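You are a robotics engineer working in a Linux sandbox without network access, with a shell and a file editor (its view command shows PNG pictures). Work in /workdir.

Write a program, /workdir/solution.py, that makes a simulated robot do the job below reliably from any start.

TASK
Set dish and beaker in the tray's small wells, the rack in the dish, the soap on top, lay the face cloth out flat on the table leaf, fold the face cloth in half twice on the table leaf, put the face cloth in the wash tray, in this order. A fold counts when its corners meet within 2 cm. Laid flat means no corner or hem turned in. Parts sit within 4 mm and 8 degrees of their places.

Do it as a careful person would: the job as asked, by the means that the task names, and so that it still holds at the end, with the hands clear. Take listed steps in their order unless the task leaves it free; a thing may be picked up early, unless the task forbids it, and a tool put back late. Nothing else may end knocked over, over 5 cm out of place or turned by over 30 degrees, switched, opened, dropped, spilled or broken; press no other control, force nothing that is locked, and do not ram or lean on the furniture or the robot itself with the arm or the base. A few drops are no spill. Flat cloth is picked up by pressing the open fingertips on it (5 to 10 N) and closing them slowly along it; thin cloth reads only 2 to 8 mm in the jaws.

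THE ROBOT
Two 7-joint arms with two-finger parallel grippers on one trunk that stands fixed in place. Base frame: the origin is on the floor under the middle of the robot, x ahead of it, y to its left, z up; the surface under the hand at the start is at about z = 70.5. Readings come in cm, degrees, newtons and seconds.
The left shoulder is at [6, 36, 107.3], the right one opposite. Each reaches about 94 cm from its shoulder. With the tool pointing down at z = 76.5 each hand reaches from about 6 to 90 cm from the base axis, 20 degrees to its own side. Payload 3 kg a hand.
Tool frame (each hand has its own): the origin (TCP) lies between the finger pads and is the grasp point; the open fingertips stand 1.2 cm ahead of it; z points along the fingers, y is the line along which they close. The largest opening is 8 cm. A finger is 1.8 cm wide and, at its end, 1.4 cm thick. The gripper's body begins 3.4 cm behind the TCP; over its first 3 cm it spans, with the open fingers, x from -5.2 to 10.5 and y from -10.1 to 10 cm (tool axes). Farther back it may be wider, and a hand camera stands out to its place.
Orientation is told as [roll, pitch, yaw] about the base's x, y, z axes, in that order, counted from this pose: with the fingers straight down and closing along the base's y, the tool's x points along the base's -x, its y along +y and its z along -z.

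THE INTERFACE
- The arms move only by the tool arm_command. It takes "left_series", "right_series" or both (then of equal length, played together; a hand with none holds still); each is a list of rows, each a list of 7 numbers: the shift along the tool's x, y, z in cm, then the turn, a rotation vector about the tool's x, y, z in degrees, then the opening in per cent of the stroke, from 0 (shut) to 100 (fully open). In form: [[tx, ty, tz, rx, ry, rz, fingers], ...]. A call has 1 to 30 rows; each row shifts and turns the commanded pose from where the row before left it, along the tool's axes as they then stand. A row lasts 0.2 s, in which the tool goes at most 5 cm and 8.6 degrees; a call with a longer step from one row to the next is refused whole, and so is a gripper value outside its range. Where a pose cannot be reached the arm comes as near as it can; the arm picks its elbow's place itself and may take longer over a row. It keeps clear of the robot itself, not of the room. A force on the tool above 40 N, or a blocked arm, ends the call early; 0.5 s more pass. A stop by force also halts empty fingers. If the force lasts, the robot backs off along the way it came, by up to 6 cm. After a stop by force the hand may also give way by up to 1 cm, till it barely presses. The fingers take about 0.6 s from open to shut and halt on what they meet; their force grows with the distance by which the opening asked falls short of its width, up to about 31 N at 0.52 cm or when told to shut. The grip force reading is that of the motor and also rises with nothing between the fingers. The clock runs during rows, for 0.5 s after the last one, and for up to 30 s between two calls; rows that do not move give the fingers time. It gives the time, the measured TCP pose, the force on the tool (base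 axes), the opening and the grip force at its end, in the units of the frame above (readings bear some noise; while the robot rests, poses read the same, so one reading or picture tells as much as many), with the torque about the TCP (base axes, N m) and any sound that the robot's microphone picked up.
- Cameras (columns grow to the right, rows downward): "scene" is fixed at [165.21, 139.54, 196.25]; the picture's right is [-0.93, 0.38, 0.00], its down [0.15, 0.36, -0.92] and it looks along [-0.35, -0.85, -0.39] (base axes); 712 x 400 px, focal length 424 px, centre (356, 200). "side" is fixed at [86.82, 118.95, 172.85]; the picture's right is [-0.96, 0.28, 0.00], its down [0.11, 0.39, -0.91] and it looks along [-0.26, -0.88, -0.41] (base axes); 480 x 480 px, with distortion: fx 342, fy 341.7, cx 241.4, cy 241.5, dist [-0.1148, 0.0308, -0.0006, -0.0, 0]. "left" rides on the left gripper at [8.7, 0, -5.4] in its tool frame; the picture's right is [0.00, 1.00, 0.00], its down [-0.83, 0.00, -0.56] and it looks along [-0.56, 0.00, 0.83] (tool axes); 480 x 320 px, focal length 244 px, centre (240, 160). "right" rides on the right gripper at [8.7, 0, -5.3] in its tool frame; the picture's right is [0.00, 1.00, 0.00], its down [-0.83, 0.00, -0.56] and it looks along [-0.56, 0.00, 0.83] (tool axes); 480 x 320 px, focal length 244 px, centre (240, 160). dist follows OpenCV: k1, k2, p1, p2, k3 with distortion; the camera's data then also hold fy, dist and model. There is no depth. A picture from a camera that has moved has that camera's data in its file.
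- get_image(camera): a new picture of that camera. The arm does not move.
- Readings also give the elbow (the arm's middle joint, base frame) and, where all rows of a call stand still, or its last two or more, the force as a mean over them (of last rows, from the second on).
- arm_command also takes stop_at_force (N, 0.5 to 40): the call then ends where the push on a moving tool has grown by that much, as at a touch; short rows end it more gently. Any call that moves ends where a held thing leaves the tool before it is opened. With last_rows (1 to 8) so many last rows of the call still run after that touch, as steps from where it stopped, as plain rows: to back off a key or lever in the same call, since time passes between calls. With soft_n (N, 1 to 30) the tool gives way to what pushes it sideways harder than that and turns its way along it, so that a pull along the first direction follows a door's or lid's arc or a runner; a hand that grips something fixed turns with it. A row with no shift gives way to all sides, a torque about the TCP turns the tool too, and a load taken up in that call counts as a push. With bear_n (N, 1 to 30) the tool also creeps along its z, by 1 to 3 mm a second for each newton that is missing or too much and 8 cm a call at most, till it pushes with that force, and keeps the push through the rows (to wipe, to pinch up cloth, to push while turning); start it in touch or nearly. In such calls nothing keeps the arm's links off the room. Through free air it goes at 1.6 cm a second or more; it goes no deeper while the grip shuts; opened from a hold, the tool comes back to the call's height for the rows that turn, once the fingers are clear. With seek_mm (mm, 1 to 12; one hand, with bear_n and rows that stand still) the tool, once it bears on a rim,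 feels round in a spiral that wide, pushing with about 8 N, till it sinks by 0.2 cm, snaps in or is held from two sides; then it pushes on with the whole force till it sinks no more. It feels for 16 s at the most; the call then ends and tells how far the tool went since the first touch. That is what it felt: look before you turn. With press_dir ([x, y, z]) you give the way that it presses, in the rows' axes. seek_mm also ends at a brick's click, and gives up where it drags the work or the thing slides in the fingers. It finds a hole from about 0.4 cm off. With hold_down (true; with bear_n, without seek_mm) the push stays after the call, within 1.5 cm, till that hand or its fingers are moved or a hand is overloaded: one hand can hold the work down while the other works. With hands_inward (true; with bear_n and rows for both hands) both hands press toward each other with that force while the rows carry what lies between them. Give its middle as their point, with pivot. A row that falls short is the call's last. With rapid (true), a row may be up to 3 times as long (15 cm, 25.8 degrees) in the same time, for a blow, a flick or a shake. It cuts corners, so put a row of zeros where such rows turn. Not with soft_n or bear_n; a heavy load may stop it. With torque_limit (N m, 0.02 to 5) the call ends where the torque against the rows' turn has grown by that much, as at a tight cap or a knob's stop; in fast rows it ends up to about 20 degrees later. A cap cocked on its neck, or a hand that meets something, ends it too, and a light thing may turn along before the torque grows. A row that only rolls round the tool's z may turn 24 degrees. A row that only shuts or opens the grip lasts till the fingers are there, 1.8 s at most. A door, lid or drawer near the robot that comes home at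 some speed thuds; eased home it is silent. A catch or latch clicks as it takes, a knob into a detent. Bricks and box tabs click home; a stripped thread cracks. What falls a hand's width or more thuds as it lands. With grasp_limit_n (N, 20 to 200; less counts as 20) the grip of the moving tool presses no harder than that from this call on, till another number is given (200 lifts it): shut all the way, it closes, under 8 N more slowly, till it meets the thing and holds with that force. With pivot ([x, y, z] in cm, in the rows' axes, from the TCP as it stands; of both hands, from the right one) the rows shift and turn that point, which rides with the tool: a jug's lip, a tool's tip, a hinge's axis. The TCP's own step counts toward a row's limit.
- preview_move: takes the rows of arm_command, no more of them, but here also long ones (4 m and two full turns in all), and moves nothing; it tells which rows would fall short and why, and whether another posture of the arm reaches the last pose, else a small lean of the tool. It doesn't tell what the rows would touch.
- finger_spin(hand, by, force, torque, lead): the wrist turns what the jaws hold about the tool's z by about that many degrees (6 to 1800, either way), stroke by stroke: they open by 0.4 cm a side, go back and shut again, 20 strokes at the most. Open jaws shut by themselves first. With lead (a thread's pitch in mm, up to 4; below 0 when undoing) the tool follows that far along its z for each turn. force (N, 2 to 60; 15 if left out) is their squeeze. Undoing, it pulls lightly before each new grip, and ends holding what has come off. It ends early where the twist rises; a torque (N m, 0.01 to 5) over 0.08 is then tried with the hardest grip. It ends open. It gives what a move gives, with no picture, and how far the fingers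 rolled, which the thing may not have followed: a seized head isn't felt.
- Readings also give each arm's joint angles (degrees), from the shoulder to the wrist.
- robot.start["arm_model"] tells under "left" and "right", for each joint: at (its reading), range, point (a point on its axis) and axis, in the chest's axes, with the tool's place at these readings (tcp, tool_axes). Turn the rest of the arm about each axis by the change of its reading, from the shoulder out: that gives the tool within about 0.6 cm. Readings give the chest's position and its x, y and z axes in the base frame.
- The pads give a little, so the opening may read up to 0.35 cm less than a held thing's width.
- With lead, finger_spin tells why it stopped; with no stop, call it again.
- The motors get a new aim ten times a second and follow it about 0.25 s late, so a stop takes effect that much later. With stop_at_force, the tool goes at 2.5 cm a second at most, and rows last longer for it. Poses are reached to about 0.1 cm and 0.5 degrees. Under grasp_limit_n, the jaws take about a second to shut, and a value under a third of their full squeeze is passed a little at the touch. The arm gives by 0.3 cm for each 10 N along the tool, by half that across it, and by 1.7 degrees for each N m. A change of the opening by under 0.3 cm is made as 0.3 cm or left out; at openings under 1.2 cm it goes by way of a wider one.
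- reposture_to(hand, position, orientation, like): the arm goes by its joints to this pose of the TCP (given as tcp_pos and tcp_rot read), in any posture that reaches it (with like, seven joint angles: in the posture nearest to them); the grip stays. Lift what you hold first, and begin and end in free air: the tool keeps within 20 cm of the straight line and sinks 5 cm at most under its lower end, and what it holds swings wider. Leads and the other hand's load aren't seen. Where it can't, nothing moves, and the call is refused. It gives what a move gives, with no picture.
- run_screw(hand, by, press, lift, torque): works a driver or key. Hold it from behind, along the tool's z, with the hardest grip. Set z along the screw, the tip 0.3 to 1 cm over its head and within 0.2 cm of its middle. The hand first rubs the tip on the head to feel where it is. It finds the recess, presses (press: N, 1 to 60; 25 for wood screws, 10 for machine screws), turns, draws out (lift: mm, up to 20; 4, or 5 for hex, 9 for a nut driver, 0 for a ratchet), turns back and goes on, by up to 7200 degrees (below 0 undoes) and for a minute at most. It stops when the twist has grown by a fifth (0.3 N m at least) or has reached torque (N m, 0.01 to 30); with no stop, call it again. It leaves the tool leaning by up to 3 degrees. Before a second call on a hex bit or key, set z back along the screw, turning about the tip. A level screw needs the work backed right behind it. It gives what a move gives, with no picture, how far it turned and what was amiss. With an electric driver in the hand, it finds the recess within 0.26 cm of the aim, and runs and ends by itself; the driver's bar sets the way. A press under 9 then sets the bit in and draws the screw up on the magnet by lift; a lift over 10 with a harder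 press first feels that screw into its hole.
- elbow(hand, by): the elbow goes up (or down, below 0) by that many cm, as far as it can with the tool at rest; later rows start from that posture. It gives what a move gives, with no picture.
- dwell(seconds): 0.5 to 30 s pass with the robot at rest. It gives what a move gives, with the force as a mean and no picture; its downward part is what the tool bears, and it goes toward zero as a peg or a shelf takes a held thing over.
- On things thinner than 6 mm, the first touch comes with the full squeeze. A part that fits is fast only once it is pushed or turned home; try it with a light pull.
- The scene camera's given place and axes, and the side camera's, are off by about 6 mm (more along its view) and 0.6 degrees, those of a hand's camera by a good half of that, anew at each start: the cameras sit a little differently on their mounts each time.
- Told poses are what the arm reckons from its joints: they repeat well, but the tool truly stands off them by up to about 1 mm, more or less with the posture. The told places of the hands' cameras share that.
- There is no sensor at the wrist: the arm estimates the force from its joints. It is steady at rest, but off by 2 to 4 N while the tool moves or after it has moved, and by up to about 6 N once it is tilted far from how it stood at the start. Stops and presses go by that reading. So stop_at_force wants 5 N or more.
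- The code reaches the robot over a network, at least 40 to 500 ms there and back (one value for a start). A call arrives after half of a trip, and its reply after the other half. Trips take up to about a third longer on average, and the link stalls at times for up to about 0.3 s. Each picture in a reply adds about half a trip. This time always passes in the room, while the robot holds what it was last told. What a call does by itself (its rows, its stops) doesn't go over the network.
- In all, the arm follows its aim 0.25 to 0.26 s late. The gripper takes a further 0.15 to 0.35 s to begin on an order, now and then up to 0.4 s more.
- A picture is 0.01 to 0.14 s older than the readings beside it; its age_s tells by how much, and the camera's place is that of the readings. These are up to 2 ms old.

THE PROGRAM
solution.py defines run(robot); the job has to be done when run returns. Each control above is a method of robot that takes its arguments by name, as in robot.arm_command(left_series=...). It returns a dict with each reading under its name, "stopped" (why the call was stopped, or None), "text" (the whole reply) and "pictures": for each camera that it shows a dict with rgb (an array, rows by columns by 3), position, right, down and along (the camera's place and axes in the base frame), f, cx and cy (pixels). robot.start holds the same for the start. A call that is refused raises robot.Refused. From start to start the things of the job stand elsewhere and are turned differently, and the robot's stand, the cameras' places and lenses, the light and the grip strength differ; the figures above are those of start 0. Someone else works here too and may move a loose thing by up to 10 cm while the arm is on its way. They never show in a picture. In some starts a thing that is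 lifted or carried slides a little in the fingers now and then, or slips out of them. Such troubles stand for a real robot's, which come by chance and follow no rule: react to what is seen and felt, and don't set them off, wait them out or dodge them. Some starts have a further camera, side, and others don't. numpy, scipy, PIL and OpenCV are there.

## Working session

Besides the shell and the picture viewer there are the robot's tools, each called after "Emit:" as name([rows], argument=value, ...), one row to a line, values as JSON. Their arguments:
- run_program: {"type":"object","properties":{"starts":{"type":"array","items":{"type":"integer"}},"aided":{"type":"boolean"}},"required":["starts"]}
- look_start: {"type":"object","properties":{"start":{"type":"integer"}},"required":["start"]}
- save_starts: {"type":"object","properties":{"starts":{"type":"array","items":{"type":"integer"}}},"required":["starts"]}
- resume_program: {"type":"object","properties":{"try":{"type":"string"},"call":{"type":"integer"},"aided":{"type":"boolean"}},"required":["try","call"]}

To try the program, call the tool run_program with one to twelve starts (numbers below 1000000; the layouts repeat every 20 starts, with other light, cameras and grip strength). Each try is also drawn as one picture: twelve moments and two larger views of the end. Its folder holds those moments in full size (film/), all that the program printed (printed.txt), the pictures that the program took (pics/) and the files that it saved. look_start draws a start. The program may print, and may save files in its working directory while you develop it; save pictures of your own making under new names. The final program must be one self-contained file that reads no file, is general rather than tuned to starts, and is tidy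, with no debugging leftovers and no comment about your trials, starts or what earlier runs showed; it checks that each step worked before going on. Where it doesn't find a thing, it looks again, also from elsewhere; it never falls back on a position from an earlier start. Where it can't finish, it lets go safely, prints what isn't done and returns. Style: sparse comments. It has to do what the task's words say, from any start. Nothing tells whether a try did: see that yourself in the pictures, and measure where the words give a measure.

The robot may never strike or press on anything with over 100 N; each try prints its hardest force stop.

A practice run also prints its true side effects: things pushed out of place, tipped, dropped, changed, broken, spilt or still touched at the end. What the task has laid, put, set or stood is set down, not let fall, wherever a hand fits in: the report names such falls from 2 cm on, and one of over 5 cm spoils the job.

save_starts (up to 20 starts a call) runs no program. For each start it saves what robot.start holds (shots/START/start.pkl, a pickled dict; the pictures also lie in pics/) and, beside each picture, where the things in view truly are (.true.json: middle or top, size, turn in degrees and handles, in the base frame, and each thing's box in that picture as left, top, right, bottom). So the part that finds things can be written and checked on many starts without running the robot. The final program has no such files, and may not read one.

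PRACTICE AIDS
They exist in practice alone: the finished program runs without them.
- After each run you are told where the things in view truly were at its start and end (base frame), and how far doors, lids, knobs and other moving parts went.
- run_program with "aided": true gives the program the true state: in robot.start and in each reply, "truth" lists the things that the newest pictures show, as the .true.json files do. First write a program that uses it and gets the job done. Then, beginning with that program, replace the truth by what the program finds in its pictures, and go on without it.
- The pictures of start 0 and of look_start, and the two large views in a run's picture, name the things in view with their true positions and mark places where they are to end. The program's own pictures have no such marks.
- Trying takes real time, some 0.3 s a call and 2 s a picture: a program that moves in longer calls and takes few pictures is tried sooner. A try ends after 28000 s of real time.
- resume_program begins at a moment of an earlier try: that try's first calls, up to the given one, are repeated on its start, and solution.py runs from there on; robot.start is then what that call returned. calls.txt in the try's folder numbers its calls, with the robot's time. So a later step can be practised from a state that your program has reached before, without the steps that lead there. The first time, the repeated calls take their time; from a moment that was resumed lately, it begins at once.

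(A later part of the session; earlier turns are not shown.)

View /workdir/v/a.png

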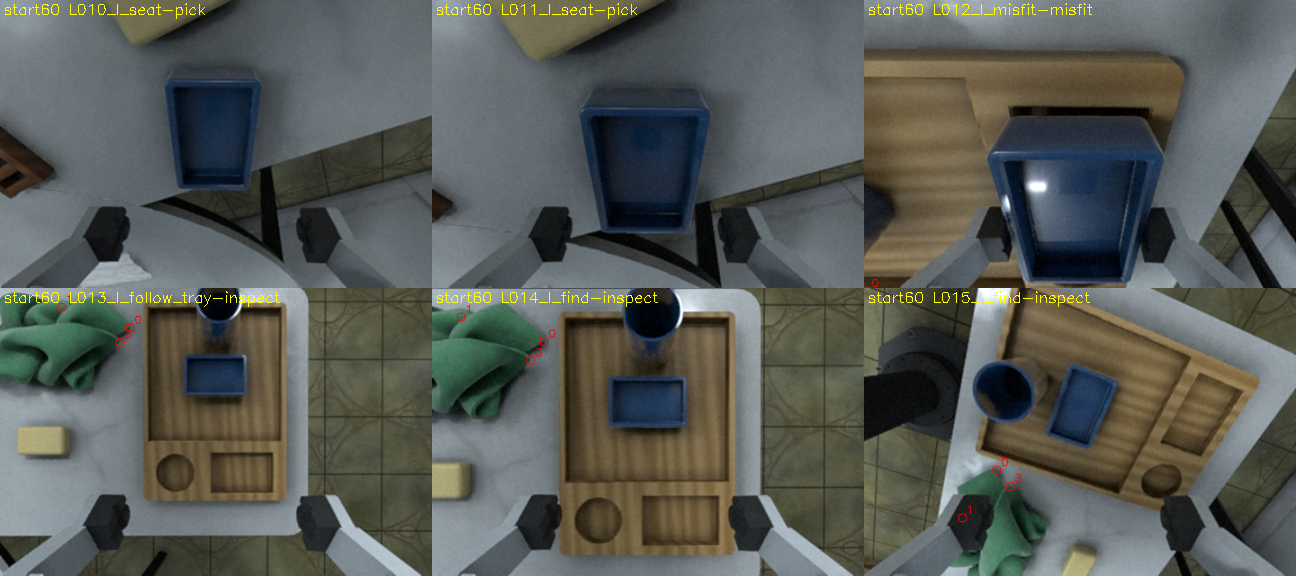

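```bash
cd /workdir && wc -l src/*.py && ls && cat b.sh
```

```text
   112 src/00_head.py
   290 src/10_vision.py
   213 src/20_motion.py
   389 src/30_parts.py
   571 src/40_cloth.py
    23 src/90_run.py
    56 src/base0.py
    29 src/clog.py
    31 src/devwrap.py
    33 src/e1.py
    17 src/e10.py
     1 src/e11.py
    30 src/e12.py
    17 src/e13.py
    31 src/e14.py
    24 src/e15.py
    31 src/e16.py
    24 src/e2.py
    24 src/e3.py
    30 src/e4.py
    21 src/e5.py
    41 src/e6.py
    23 src/e7.py
    18 src/e8.py
    20 src/e9.py
     9 src/ecommon.py
     5 src/r0.py
    31 src/w1.py
     8 src/w2.py
    19 src/w3.py
  2171 total
__pycache__
b.sh
calln.py
cstat.py
dev.py
dev2.py
f1.py
f1r.py
f2.py
fstat.py
lm.py
mock.py
mont.py
pics
pv.py
res.py
runs
shots
solution.py
src
start0
sumr.py
t1.py
t2.py
t3.py
t4.py
t5.py
t6.py
t7.py
t8.py
tools_list.py
v
#!/bin/sh
cd /workdir/src && cat 00_head.py 10_vision.py 20_motion.py 30_parts.py $( [ -f 40_cloth.py ] && echo 40_cloth.py ) devwrap.py "$@" > ../solution.py && python3 -m py_compile ../solution.py
```

```bash
cd /workdir && cat src/00_head.py src/20_motion.py src/30_parts.py
```

```text
"""Set up the wash tray: seat the small parts, then spread, fold and stow the face cloth.

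Lengths are in cm and angles in degrees, in the robot's base frame.
"""
from collections import namedtuple
from contextlib import suppress
from copy import copy
from itertools import product

import cv2
import numpy as np
from scipy import ndimage
from scipy.optimize import least_squares
from scipy.spatial.transform import Rotation

TABLE = 70.5
HANDS = ("left", "right")
SIDE = {"left": 1.0, "right": -1.0}
OTHER = {"left": "right", "right": "left"}
UP = np.array([0.0, 0.0, 1.0])

STROKE = 8.0
TIP = 1.25
CAMERA_AT = np.array([8.7, 0.0, -5.35])
CAMERA_ALONG = np.array([-0.562, 0.0, 0.827])
CAMERA_DOWN = np.array([-0.827, 0.0, -0.562])
NADIR_PITCH = 34.0

Shape = namedtuple("Shape", "name colour length width height corner bevel glossy")
TRAY = Shape("tray", "tan", 29.0, 21.0, 2.0, 1.1, 0.1, False)
DISH = Shape("dish", "blue", 9.0, 5.8, 2.4, 0.5, 0.1, True)
BEAKER = Shape("beaker", "blue", 5.4, 5.4, 8.0, 2.7, 0.05, True)
RACK = Shape("rack", "brown", 7.8, 4.6, 1.6, 0.15, 0.08, False)
SOAP = Shape("soap", "yellow", 6.8, 4.2, 2.2, 0.5, 0.4, False)
OBLONG_WELL = Shape("oblong well", "hole", 9.2, 6.0, 1.4, 0.1, 0.0, True)
ROUND_WELL = Shape("round well", "hole", 5.6, 5.6, 1.4, 2.8, 0.0, True)

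# Hue (angle of log B/G against log R/G), its tolerance, and the least saturation.
COLOURS = {
    "blue": (143, 32, 0.22),
    "green": (-147, 30, 0.2),
    "yellow": (-74, 11, 0.2),
    "tan": (-61, 13, 0.28),
    "brown": (-37, 17, 0.24),
}


class Failed(Exception):
    """A step that could not be completed."""


def unit(v):
    v = np.asarray(v, float)
    return v / max(np.linalg.norm(v), 1e-9)


def dist(a, b):
    return float(np.linalg.norm(np.asarray(a)[:2] - np.asarray(b)[:2]))


def heading(v):
    return float(np.degrees(np.arctan2(v[1], v[0])))


def direction(angle):
    return np.array([np.cos(np.radians(angle)), np.sin(np.radians(angle))])


def across(v):
    return np.array([-v[1], v[0]])


def wrap(angle, period=360.0):
    return (angle + period / 2) % period - period / 2


def at(xy, z):
    return np.array([xy[0], xy[1], z], float)


def turn(axis, angle):
    return Rotation.from_rotvec(unit(axis) * np.radians(angle)).as_matrix()


def tool_axes(yaw=0.0, pitch=0.0, roll=0.0):
    angles = Rotation.from_euler("xyz", [roll, pitch, yaw], degrees=True)
    return angles.as_matrix() @ np.diag([-1.0, 1.0, -1.0])


class Pose:
    """Where a rigid thing is: the middle of its underside, and its axes."""

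    def __init__(self, foot, axes):
        self.foot = np.array(foot, float)
        self.axes = turn(UP, axes) if np.isscalar(axes) else axes

    @property
    def yaw(self):
        return heading(self.axes[:, 0])

    @property
    def tilt(self):
        return float(np.degrees(np.arccos(np.clip(self.axes[2, 2], -1, 1))))

    def point(self, local):
        return self.foot + np.asarray(local, float) @ self.axes.T

    def nudged(self, delta):
        spin = Rotation.from_rotvec(np.radians(delta[3:])).as_matrix()
        return Pose(self.point(delta[:3]), self.axes @ spin)


# ---------------------------------------------------------------- arms

SHORTEST, LONGEST = 23.3, 69.0


def shoulder(hand):
    return np.array([6.0, 36.0 * SIDE[hand], 107.3])


def twist(hand, position, axes):
    """The tool's yaw, unwrapped to the side on which the wrist joint can get there."""
    middle = heading(position - shoulder(hand)) - 45 * SIDE[hand]
    return middle + wrap(heading(axes[:, 1]) - 90 - middle)


def stretch(hand, position, axes):
    """The distance from the shoulder to the wrist."""
    z = axes[:, 2]
    back = shoulder(hand) - position + 20.7 * z
    return np.linalg.norm(back - 8.8 * unit(back - (back @ z) * z))


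def strain(hand, position, axes):
    """Below 0 where the arm reaches the pose with room to spare; grows with the shortfall."""
    roll = twist(hand, position, axes) - heading(position - shoulder(hand)) + 45 * SIDE[hand]
    return max(stretch(hand, position, axes) - LONGEST, (abs(roll) - 148) / 3)


def leant(hand, position, axes, hinge=None, longest=LONGEST):
    """The pose, leant as little as keeps the arm from being cramped or overstretched."""
    outward = at(across(position[:2] - shoulder(hand)[:2]), 0)
    hinge = outward if hinge is None else hinge * np.sign(hinge @ outward)
    cramped = stretch(hand, position, axes) < SHORTEST
    for lean in range(26):
        leaning = turn(hinge, lean if cramped else -lean) @ axes
        if SHORTEST <= stretch(hand, position, leaning) <= longest:
            break
    return position, leaning


def blend(hand, start, end, share):
    """A pose part of the way between two, turning the way round that the wrist allows."""
    yaws = [twist(hand, *pose) for pose in (start, end)]
    first, last = (turn(UP, -yaw) @ pose[1] for yaw, pose in zip(yaws, (start, end)))
    swing = Rotation.from_matrix(last @ first.T).as_rotvec()
    lean = Rotation.from_rotvec(share * swing).as_matrix()
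    axes = turn(UP, yaws[0] + share * (yaws[1] - yaws[0])) @ lean @ first
    return start[0] + share * (end[0] - start[0]), axes


def angle_between(first, second):
    return float(np.degrees(Rotation.from_matrix(first.T @ second).magnitude()))


def vantage(hand, target, distance, yaw, pitch, roll=0.0):
    """The tool pose that shows a point from as steeply above as the arm's reach allows."""
    poses = []
    for lean in np.arange(pitch, -30, -7):
        axes = tool_axes(yaw, lean, roll)
        camera = target - distance * (axes @ (CAMERA_ALONG - 0.12 * CAMERA_DOWN))
        poses.append((camera - axes @ CAMERA_AT, axes))
    return min(poses, key=lambda pose: max(strain(hand, *pose), 0))


def parked(hand):
    return np.array([40.0, 52.0 * SIDE[hand], 100.0]), tool_axes()


class Arms:
    """Moves, grips and pictures in base coordinates."""

    def __init__(self, robot):
        self.robot = robot
        self.state = dict(robot.start)
        self.opening = {hand: self.gap(hand) for hand in HANDS}
        self.cameras = {hand: Camera() for hand in HANDS}
        self.easy = {hand: list(self.state[hand + "_joint angles"]) for hand in HANDS}

    def pose(self, hand):
        roll, pitch, yaw = self.state[hand + "_tcp_rot"]
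        return np.array(self.state[hand + "_tcp_pos"], float), tool_axes(yaw, pitch, roll)

    def gap(self, hand):
        return self.state[hand + "_finger_gap"]

    def force(self, hand):
        return np.array(self.state[hand + "_force"], float)

    def look(self, hand):
        picture = self.robot.get_image(camera=hand)["pictures"][hand]
        return View(picture, self.cameras[hand], self.gap(hand))

    def send(self, rows, **options):
        """Play rows; False if something ended them early."""
        for first in range(0, len(next(iter(rows.values()))), 30):
            series = {hand + "_series": r[first:first + 30] for hand, r in rows.items()}
            try:
                self.state.update(self.robot.arm_command(**series, **options))
            except self.robot.Refused as refusal:
                raise Failed(f"a move was refused: {refusal}")
            if self.state["stopped"]:
                return False
        return True

    def percent(self, hand):
        return float(np.clip(100 * self.opening[hand] / STROKE, 0, 100))

    def move(self, paths, speed=4.5, ease=1.0, settle=0, **options):
        """Take hands along equally long lists of poses, at `speed` cm a row.

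        Returns whether they all arrived.
        """
        paths = {hand: [self.pose(hand)] + list(path) for hand, path in paths.items()}
        for hand, path in paths.items():
            paths[hand] = path[:1] + [leant(hand, *blend(hand, a, b, share), longest=np.inf)
                                      for a, b in zip(path, path[1:]) for share in np.arange(1, 11) / 10]
        legs = 1e-4
        for hand, path in paths.items():
            legs = np.maximum(legs, [
                max(np.linalg.norm(b[0] - a[0]) / speed,
                    angle_between(a[1], blend(hand, a, b, 0.1)[1]) / 0.75)
                for a, b in zip(path, path[1:])])
        knots = np.r_[0, np.cumsum(legs)]
        count = int(np.ceil(knots[-1] + ease))
        pace = np.minimum(1, np.minimum(np.arange(1, count + 1), np.arange(count, 0, -1)) / (ease + 1))
        while knots[-1] > pace.sum():
            pace = np.insert(pace, len(pace) // 2, min(1, pace.max() + 1 / (ease + 1)))
        places = np.interp(np.cumsum(pace) / pace.sum() * knots[-1], knots, np.arange(len(knots)))
        rows = {}
        for hand, path in paths.items():
            rows[hand], (position, axes) = [], path[0]
            for place in np.r_[places, [places[-1]] * settle]:
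                leg = min(int(place), len(path) - 2)
                goal, goal_axes = blend(hand, path[leg], path[leg + 1], place - leg)
                spin = Rotation.from_matrix(axes.T @ goal_axes).as_rotvec(degrees=True)
                rows[hand].append([*map(float, (goal - position) @ axes), *map(float, spin),
                                   self.percent(hand)])
                position, axes = goal, goal_axes
        return self.send(rows, **options) and all(
            np.linalg.norm(self.pose(hand)[0] - path[-1][0]) < 1.2
            and angle_between(self.pose(hand)[1], path[-1][1]) < 4 for hand, path in paths.items())

    def grip(self, openings, rows=3, drift=None, **options):
        """Bring the fingers to these openings (cm) evenly over so many rows, while the hands drift."""
        series = {hand: [] for hand in openings}
        for hand, opening in openings.items():
            step = (drift[hand] @ self.pose(hand)[1] / rows).tolist() if drift else [0.0] * 3
            for self.opening[hand] in np.linspace(self.gap(hand), opening, rows + 1)[1:]:
                series[hand].append(step + [0.0] * 3 + [self.percent(hand)])
        return self.send(series, **options)

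    def shift(self, shifts, **options):
        return self.move({hand: [(self.pose(hand)[0] + by, self.pose(hand)[1])]
                          for hand, by in shifts.items()}, **options)

    def travel(self, goals, height=TABLE + 13, **options):
        """Go to poses with empty hands, keeping above `height` on the way."""
        paths = {}
        for hand, (goal, goal_axes) in goals.items():
            position, axes = self.pose(hand)
            paths[hand] = [(at(position, max(position[2], height)), axes),
                           (at(goal, max(goal[2], height)), goal_axes), (goal, goal_axes)]
        return self.move(paths, **options)

    def reach(self, goals):
        """Travel; where the arms get in a tangle, unwind them and try once more."""
        if self.travel(goals):
            return True
        for hand in sorted(HANDS, key=lambda hand: -SIDE[hand] * self.pose(hand)[0][1]):
            position, axes = self.pose(hand)
            self.move({hand: [(at((max(position[0], 42), position[1]), max(position[2], TABLE + 28)), axes)]})
            if self.pose(hand)[0][2] > TABLE + 22:
                with suppress(self.robot.Refused):
                    self.state.update(self.robot.reposture_to(
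                        hand=hand, position=parked(hand)[0].tolist(), orientation=[0, 0, 0], like=self.easy[hand]))
        return self.travel(goals)

    def go(self, hand, goal):
        """Send one empty hand to a pose while the other one makes room."""
        goals = {hand: goal}
        if dist(self.pose(OTHER[hand])[0], parked(OTHER[hand])[0]) > 2:
            goals[OTHER[hand]] = parked(OTHER[hand])
        return self.reach(goals)

    def inspect(self, hand, target, distance, yaw=0.0, pitch=NADIR_PITCH):
        self.opening[hand] = STROKE
        self.go(hand, vantage(hand, target, distance, yaw, pitch))
        return self.look(hand)

    def lower(self, hand, z, speed=0.3):
        """Go straight down to a height or to a touch; returns how far it fell short.

        The force reading is noisy, so a touch counts only if it is felt twice.
        """
        position, axes = self.pose(hand)
        short = np.inf
        for limit in (6, 7, 8, 9):
            self.move({hand: [(at(position, z), axes)]}, speed=speed, ease=0, stop_at_force=limit)
            before, short = short, self.pose(hand)[0][2] - z
            if short < 0.2 or before - short < 0.25:
                break
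        return short

    def withdraw(self):
        """Set down whatever is still held, and take the hands out of the way."""
        holding = {hand: self.pose(hand) for hand in HANDS if self.opening[hand] == 0}
        if holding:
            self.move({hand: [(at(position, TABLE + TIP + 1), axes)] for hand, (position, axes) in holding.items()},
                      speed=0.5, ease=0, stop_at_force=8)
            self.grip({hand: min(self.gap(hand) + 2, STROKE) for hand in holding})
        self.reach({hand: parked(hand) for hand in HANDS})


# ---------------------------------------------------------------- the small parts

# A seat's spot in the tray, its floor and rim over the table, and the thing that forms it.
Seat = namedtuple("Seat", "spot floor rim socket")
SEATS = {
    DISH: Seat((10.4, 4.04), 0.6, 2.0, OBLONG_WELL),
    BEAKER: Seat((10.4, -5.7), 0.6, 2.0, ROUND_WELL),
    RACK: Seat((10.4, 4.04), 1.8, 3.0, DISH),
    SOAP: Seat((10.4, 4.04), 3.4, 3.4, DISH),
}
# Height of the TCP over a part's underside when it is gripped.
GRIP_HEIGHT = {DISH: 2.15, BEAKER: 5.7, RACK: 1.7, SOAP: 1.55}
WELL_FLOOR = TABLE + 0.6
LARGE_WELL = (-4.0, 0.0)
LEVELS = (TABLE, WELL_FLOOR + 0.3, TABLE + 2.0, TABLE + 3.2)
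BODY_HEIGHT = 3.4
BODY_PLAN = ((-5.2, -10.1), (10.5, 10.1))


def box_distance(points, low, high):
    """Distance of points from a box in the plane; below 0 inside it."""
    beyond = np.maximum(np.array(low) - points[..., :2], points[..., :2] - np.array(high))
    return np.linalg.norm(np.maximum(beyond, 0), axis=-1) + np.minimum(beyond.max(axis=-1), 0)


def route(start, goal, toll):
    """The cheapest smooth way between two points of the plane, given a toll for each spot."""
    count = max(2, int(dist(start, goal) / 1.5))
    aside = np.arange(-20, 20.1, 0.5)
    spots = np.linspace(start, goal, count + 1)[:, None] + aside[:, None] * across(unit(goal - start))
    steps = np.hypot(dist(start, goal) / count, aside[:, None] - aside)
    steps[steps > 4.5] = 1e6
    cost, choices = np.where(aside == 0, 0, 1e6), []
    for tolls in toll(spots[1:]):
        options = cost + steps * (1 + tolls[:, None])
        choices.append(options.argmin(axis=1))
        cost = options.min(axis=1)
    lanes = [len(aside) // 2]
    for choice in reversed(choices):
        lanes.insert(0, choice[lanes[0]])
    way = spots[np.arange(count + 1), lanes]
    way[1:-1] = (way[:-2] + 2 * way[1:-1] + way[2:]) / 4
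    return way


class Parts:
    """Finds the tray and the small parts, and puts each part in its seat."""

    def __init__(self, arms):
        self.arms = arms
< truncated lines 376-427 >
...  views = [arms.inspect("left", middle, 32, -90, 13), arms.inspect("left", middle, 40)]
        for shape in SEATS:
            pose = detect(views, shape, middle - (20, 32, 0), middle + (16, 20, 0))
            if pose is not None:
                self.poses[shape] = pose
        grid = Grid(middle - (35, 35, 0), middle + (15, 30, 0), 1.0)
        green, seen = grid.merge(views, TABLE + 2, lambda v: v.colour("green"))
        self.cloth = grid.xy[ndimage.binary_erosion((green > 0.4) & (seen > 0.5), iterations=2)]
        found = {shape: pose for shape, pose in self.poses.items() if shape is not TRAY}
        if len(found) > 1:
            middle = at(np.mean([pose.foot for pose in found.values()], axis=0), TABLE)
            views += [arms.inspect("right", middle, 36), arms.inspect("right", middle, 30, 90, 13)]
            self.poses.update(fit(list(product(views, found)), found,
                                  mounts=[arms.cameras["right"].mount], reaches=(9, 5, 3, 2)))

    def find(self, shape):
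        """Look for a part, first where it was last seen, then along the leaf."""
        spots = [(self.poses.pop(shape).foot, 28)] if shape in self.poses else []
        spots += [(self.tray.foot + (4, y, 0), 38) for y in (-22, 0, -46, -70)]
        taken = [self.poses[other].foot for other in self.seated if other.colour == shape.colour]
        for spot, distance in spots:
            hand = "left" if spot[1] > -8 else "right"
            views = [self.arms.inspect(hand, at(spot, TABLE), distance, yaw, pitch)
                     for yaw, pitch in ((0, NADIR_PITCH), (-70 * SIDE[hand], 13))]
            pose = detect(views, shape, spot - 0.55 * distance, spot + 0.55 * distance, LEVELS, taken=taken)
            if pose is not None:
                self.poses[shape] = self.settled(views, shape, pose)
                return
        raise Failed(f"the {shape.name} was not found")

    def settled(self, views, shape, pose):
        """The pose put level on a known floor, if it is near enough to one."""
        floor = min((TABLE, WELL_FLOOR, TABLE + TRAY.height), key=lambda z: abs(z - pose.foot[2]))
        if box_distance((pose.foot - self.tray.foot) @ self.tray.axes, (-14.5, -10.5), (14.5, 10.5)) > 0:
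            floor = TABLE
        if pose.tilt > 12 or abs(floor - pose.foot[2]) > 0.5:
            return pose
        return fit([(view, shape) for view in views], {shape: Pose(at(pose.foot, floor), pose.yaw)})[shape]

    # ---- gripping

    def clearance(self, shape, position, axes):
        """Least distance between the other things and the gripper, opened for this part."""
        least = 20.0
        for other, pose in self.poses.items():
            plan = outline(other)[0]
            points = (pose.point(np.c_[plan, np.full(len(plan), other.height)]) - position) @ axes
            rise = -points[:, 2].min()
            if other is shape or rise < -TIP:
                continue
            span = shape.width / 2 + 2.2 + max(rise, 0)
            low, high = BODY_PLAN if rise > BODY_HEIGHT - 0.4 else ((-1, -span), (1, span))
            least = min(least, box_distance(points, low, high).min())
        return least

    def grasp(self, hand, shape, pose):
        """The best tool pose for gripping a part, how far it is out of reach, and its clearance."""
        position = pose.point([0, 0, GRIP_HEIGHT[shape]])
        options = []
        for yaw in range(0, 360, 15) if shape is BEAKER else (0, 180):
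            axes = pose.axes @ tool_axes(yaw)
            reach = max(strain(hand, position + rise * UP, axes) for rise in (0, 8))
            room = self.clearance(shape, position, axes)
            detour = abs(twist(hand, position, axes) + 90 * SIDE[hand]) / 100
            cost = 20 * max(reach, 0) + 10 * max(0.3 - room, 0) - min(room, 2) + detour
            options.append((cost, (position, axes), reach, room))
        return min(options, key=lambda option: option[0])[1:]

    def holds(self, hand, shape):
        return abs(self.arms.gap(hand) - shape.width + 0.1) < 0.45

    def pick(self, hand, shape):
        """Grip a part where it lies. False if it isn't there or isn't held."""
        arms, pose = self.arms, self.poses[shape]
        position, axes = self.grasp(hand, shape, pose)[0]
        arms.opening[hand] = STROKE
        over = shape.height - GRIP_HEIGHT[shape]
        arms.go(hand, (position - (over + 7) * axes[:, 2], axes))
        for _ in range(2):
            view = arms.look(hand)
            pose = fit([(view, shape)], {shape: pose}, reaches=(12, 6, 3))[shape]
            if support([view], shape, pose, 3)[0] < 0.45:
                return False
            self.poses[shape] = pose
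            position = pose.point([0, 0, GRIP_HEIGHT[shape]])
            if shape is not BEAKER:
                axes = pose.axes @ tool_axes(0 if axes[:, 1] @ pose.axes[:, 1] > 0 else 180)
            arms.opening[hand] = shape.width + 1.2
            if not arms.move({hand: [(position - (over + 3) * axes[:, 2], axes)]}, speed=2):
                return False
        if any(arms.move({hand: [(position, axes)]}, speed=0.5, ease=0, stop_at_force=limit)
               or arms.pose(hand)[0][2] < position[2] + 0.35 for limit in (7, 8)):
            arms.grip({hand: 0}, rows=4)
            if self.holds(hand, shape):
                return True
        self.release(hand, shape)
        return False

    def release(self, hand, shape):
        arms = self.arms
        arms.grip({hand: shape.width + 1.0})
        position, axes = arms.pose(hand)
        arms.move({hand: [(position + 3.5 * UP, axes)]}, speed=1.5)
        arms.opening[hand] = STROKE
        arms.shift({hand: (shape.height - GRIP_HEIGHT[shape] + 4) * UP})

    def in_hand(self, hand, shape, below):
        """The pose of a part held level, `below` the TCP."""
        position, axes = self.arms.pose(hand)
        return Pose(position - below * UP, heading(axes[:, 1]) - 90)

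    def carry(self, hand, shape, goal):
        """Take a held part low over the table, round the beaker and the cloth, to above a pose."""
        arms = self.arms
        position, axes = arms.pose(hand)
        # High enough to clear the tray's rim even if the part slides down in the fingers.
        height = max(goal.foot[2] + 1 + GRIP_HEIGHT[shape], TABLE + 3.6 + 1.15 * GRIP_HEIGHT[shape],
                     WELL_FLOOR + BEAKER.height + 0.7 - BODY_HEIGHT, position[2] + 1.5)

        def toll(spots):
            cost = np.maximum(abs(spots[..., 0] - self.leaf_x) - 12, 0)
            if shape is not BEAKER and BEAKER in self.poses:
                cost += 3 * np.maximum(11 - np.linalg.norm(spots - self.poses[BEAKER].foot[:2], axis=-1), 0)
            if len(self.cloth):
                gap = np.linalg.norm(spots[..., None, :] - self.cloth[::3], axis=-1).min(axis=-1)
                cost += 0.5 * np.maximum(5 - gap, 0)
            return cost

        way = route(position[:2], goal.foot[:2], toll)
        start, end = (at(position, height), axes), (at(goal.foot, height), tool_axes(goal.yaw))
        shares = np.clip(np.linspace(0, 1.3, len(way)), 0, 1)
        path = [(at(xy, height), blend(hand, start, end, share)[1]) for xy, share in zip(way, shares)]
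        for leg, speed in (([start], 1.5), (path, 3.0)):
            arrived = arms.move({hand: leg}, speed=speed)
            if not (arrived and self.holds(hand, shape)):
                self.put_down(hand, shape)
                return False
            self.poses[shape] = self.in_hand(hand, shape, GRIP_HEIGHT[shape])
        return True

    def put_down(self, hand, shape):
        """Set down what is still held, wherever the hand is, and let go."""
        here = self.in_hand(hand, shape, GRIP_HEIGHT[shape])
        if self.holds(hand, shape):
            self.arms.lower(hand, TABLE + GRIP_HEIGHT[shape] - 0.1)
        else:
            here.foot = (2 * here.foot + self.poses[shape].foot) / 3
        self.poses[shape] = here
        self.release(hand, shape)

    # ---- placing

    def free_spot(self, hand, shape):
        """A pose on the leaf where a part can wait, with room for the left hand to take it."""
        options = []
        for x, y, yaw in product(range(-6, 14, 2), range(-56, -16, 2), (-90, -45, 0, 45)):
            pose = Pose(self.tray.foot + (x, y, 0), float(yaw))
            position, axes = pose.point([0, 0, GRIP_HEIGHT[shape]]), tool_axes(yaw)
            reach = max(strain(h, position + 8 * UP, axes) for h in {hand, "left"})
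            gaps = [dist(pose.foot, p.foot) - 5 for other, p in self.poses.items() if other is not shape]
            gaps += [np.linalg.norm(self.cloth - pose.foot[:2], axis=1).min(initial=20) - 2]
            cost = 5 * max(reach + 2, 0) + 2 * max(6 - min(gaps), 0) + abs(yaw) / 90
            options.append((cost + dist(pose.foot, self.poses[shape].foot) / 20, pose, position, axes))
        options.sort(key=lambda option: option[0])
        return min(options[:40], key=lambda option:
                   option[0] + 10 * max(1 - self.clearance(shape, *option[2:]), 0))[1]

    def shift_part(self, hand, shape, goal):
        """Move a part to a waiting place."""
        if self.pick(hand, shape) and self.carry(hand, shape, goal):
            self.arms.lower(hand, goal.foot[2] + GRIP_HEIGHT[shape] - 0.05, speed=0.4)
            self.release(hand, shape)
            self.poses[shape] = goal
        else:
            self.find(shape)

    def socket(self, view, shape):
        """The well or dish that takes a part, as seen; None if it isn't where it should be."""
        socket, expected = SEATS[shape].socket, self.seat_pose(shape, WELL_FLOOR - TABLE)
        seen = fit([(view, socket)], {socket: expected},
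                   spread=(0.2, 0.1, 1, 1, 1, 0.3), reaches=(12, 6, 3))[socket]
        if support([view], socket, seen, 2)[0] < 0.45:
            return None
        self.tray.foot += seen.foot - expected.foot
        return seen

    def misfit(self, shape, below):
        """From one picture: the held part's depth under the TCP, and its shift and turn to its seat.

        None if the part isn't seen square in the fingers, or the seat isn't seen.
        """
        view = self.arms.look("left")
        look = shape._replace(colour="cool", glossy=False) if shape.glossy else shape
        guess = self.in_hand("left", shape, below)
        for slack in (0.3, 0.02):
            held = fit([(view, look)], {look: guess}, free=(0, 1, 2, 5),
                       spread=(1, 0.03, slack, 1, 1, 0.5), reaches=(22, 10, 5, 3))[look]
            if abs(held.foot[2] - guess.foot[2]) > 0.2:
                break
        beyond = view.without(shape, held)
        seat = self.socket(beyond, shape) if self.sees_tray(beyond) else None
        if seat is None or support([view], look, held, 2)[0] < 0.25:
            return None
        return (below + guess.foot[2] - held.foot[2], at(seat.foot - held.foot, 0),
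                0 if shape is BEAKER else wrap(seat.yaw - held.yaw, 180))

    def insert(self, shape):
        """Line the held part up by sight and lower it into its seat. False if it won't go in."""
        arms, seat, below = self.arms, SEATS[shape], GRIP_HEIGHT[shape]
        rim = TABLE + seat.rim
        for _ in range(6):
            position, axes = arms.pose("left")
            arms.move({"left": [(at(position, rim + below + 1), axes)]}, speed=0.5, ease=0, settle=1, stop_at_force=12)
            misfit = self.misfit(shape, below) if self.holds("left", shape) else None
            if misfit is None:
                return False
            below, shift, spin = misfit
            position, axes = arms.pose("left")
            arms.move({"left": [(position + shift, turn(UP, spin) @ axes)]}, speed=1, ease=0)
            if np.linalg.norm(shift) > 0.4:
                continue
            end = max(TABLE + seat.floor + below - 0.05, rim + TIP + 0.05)
            if arms.lower("left", end, speed=0.25) < (0.8 if shape is SOAP else 0.5 * (rim + below - end)):
                return True
        return False

    def sits(self, shape):
        """Whether the part is seen in its seat, from where the left hand stands."""
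        view = self.arms.look("left")
        if not self.sees_tray(view):
            return False
        seat = self.seat_pose(shape)
        # Only the top of the rack shows over the dish's rim.
        sunk = 1.2 if shape is RACK else 0.0
        look = shape._replace(height=shape.height - sunk)
        pose = fit([(view, look)], {look: Pose(seat.foot + sunk * UP, seat.axes)}, reaches=(9, 5, 3))[look]
        self.poses[shape] = Pose(pose.foot - sunk * UP, pose.axes)
        if shape is SOAP:
            seat = self.socket(view.without(shape, pose), shape) or seat
        square = shape is BEAKER or abs(wrap(pose.yaw - seat.yaw, 180)) < 5
        near = dist(pose.foot, seat.foot) < (0.3 if shape is SOAP else 0.4)
        return support([view], look, pose, 2)[0] > 0.5 and near and square

    def seat(self, shape):
        if shape not in self.poses:
            self.find(shape)
        for _ in range(10):
            _, reach, room = self.grasp("left", shape, self.poses[shape])
            if reach > 0 and self.grasp("right", shape, self.poses[shape])[1] < reach:
                self.shift_part("right", shape, self.free_spot("right", shape))
            elif room < 0.3 and self.beaker_in_way(shape):
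                self.shift_part("left", BEAKER, Pose(self.tray.point([-5, 1, WELL_FLOOR - TABLE]), -90.0))
            elif not (self.pick("left", shape)
                      and self.carry("left", shape, self.seat_pose(shape, SEATS[shape].rim))):
                self.find(shape)
            elif self.insert(shape):
                self.release("left", shape)
                if self.sits(shape):
                    self.seated.append(shape)
                    return
                self.follow_tray()
                self.find(shape)
            else:
                if self.holds("left", shape):
                    self.carry("left", shape, Pose(self.tray.point([*LARGE_WELL, 2]), -90.0))
                self.put_down("left", shape)
                self.follow_tray()
                self.find(shape)
        raise Failed(f"the {shape.name} could not be seated")

    def confirm(self, shape):
        """Look again at a seated part, and seat it anew if it has left its place."""
        for _ in range(2):
            seat = self.seat_pose(shape)
            self.arms.opening["left"] = STROKE
            self.arms.go("left", (seat.point([0, 0, shape.height + 7.5]), tool_axes(seat.yaw)))
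            if self.sits(shape):
                return
            self.find_tray()
        self.seated.remove(shape)
        self.find(shape)
        self.seat(shape)

    def beaker_in_way(self, shape):
        return (shape is DISH and BEAKER in self.poses and self.poses[BEAKER].foot[2] < TABLE + 0.3
                and dist(self.poses[BEAKER].foot, self.poses[DISH].foot) < 18)
```

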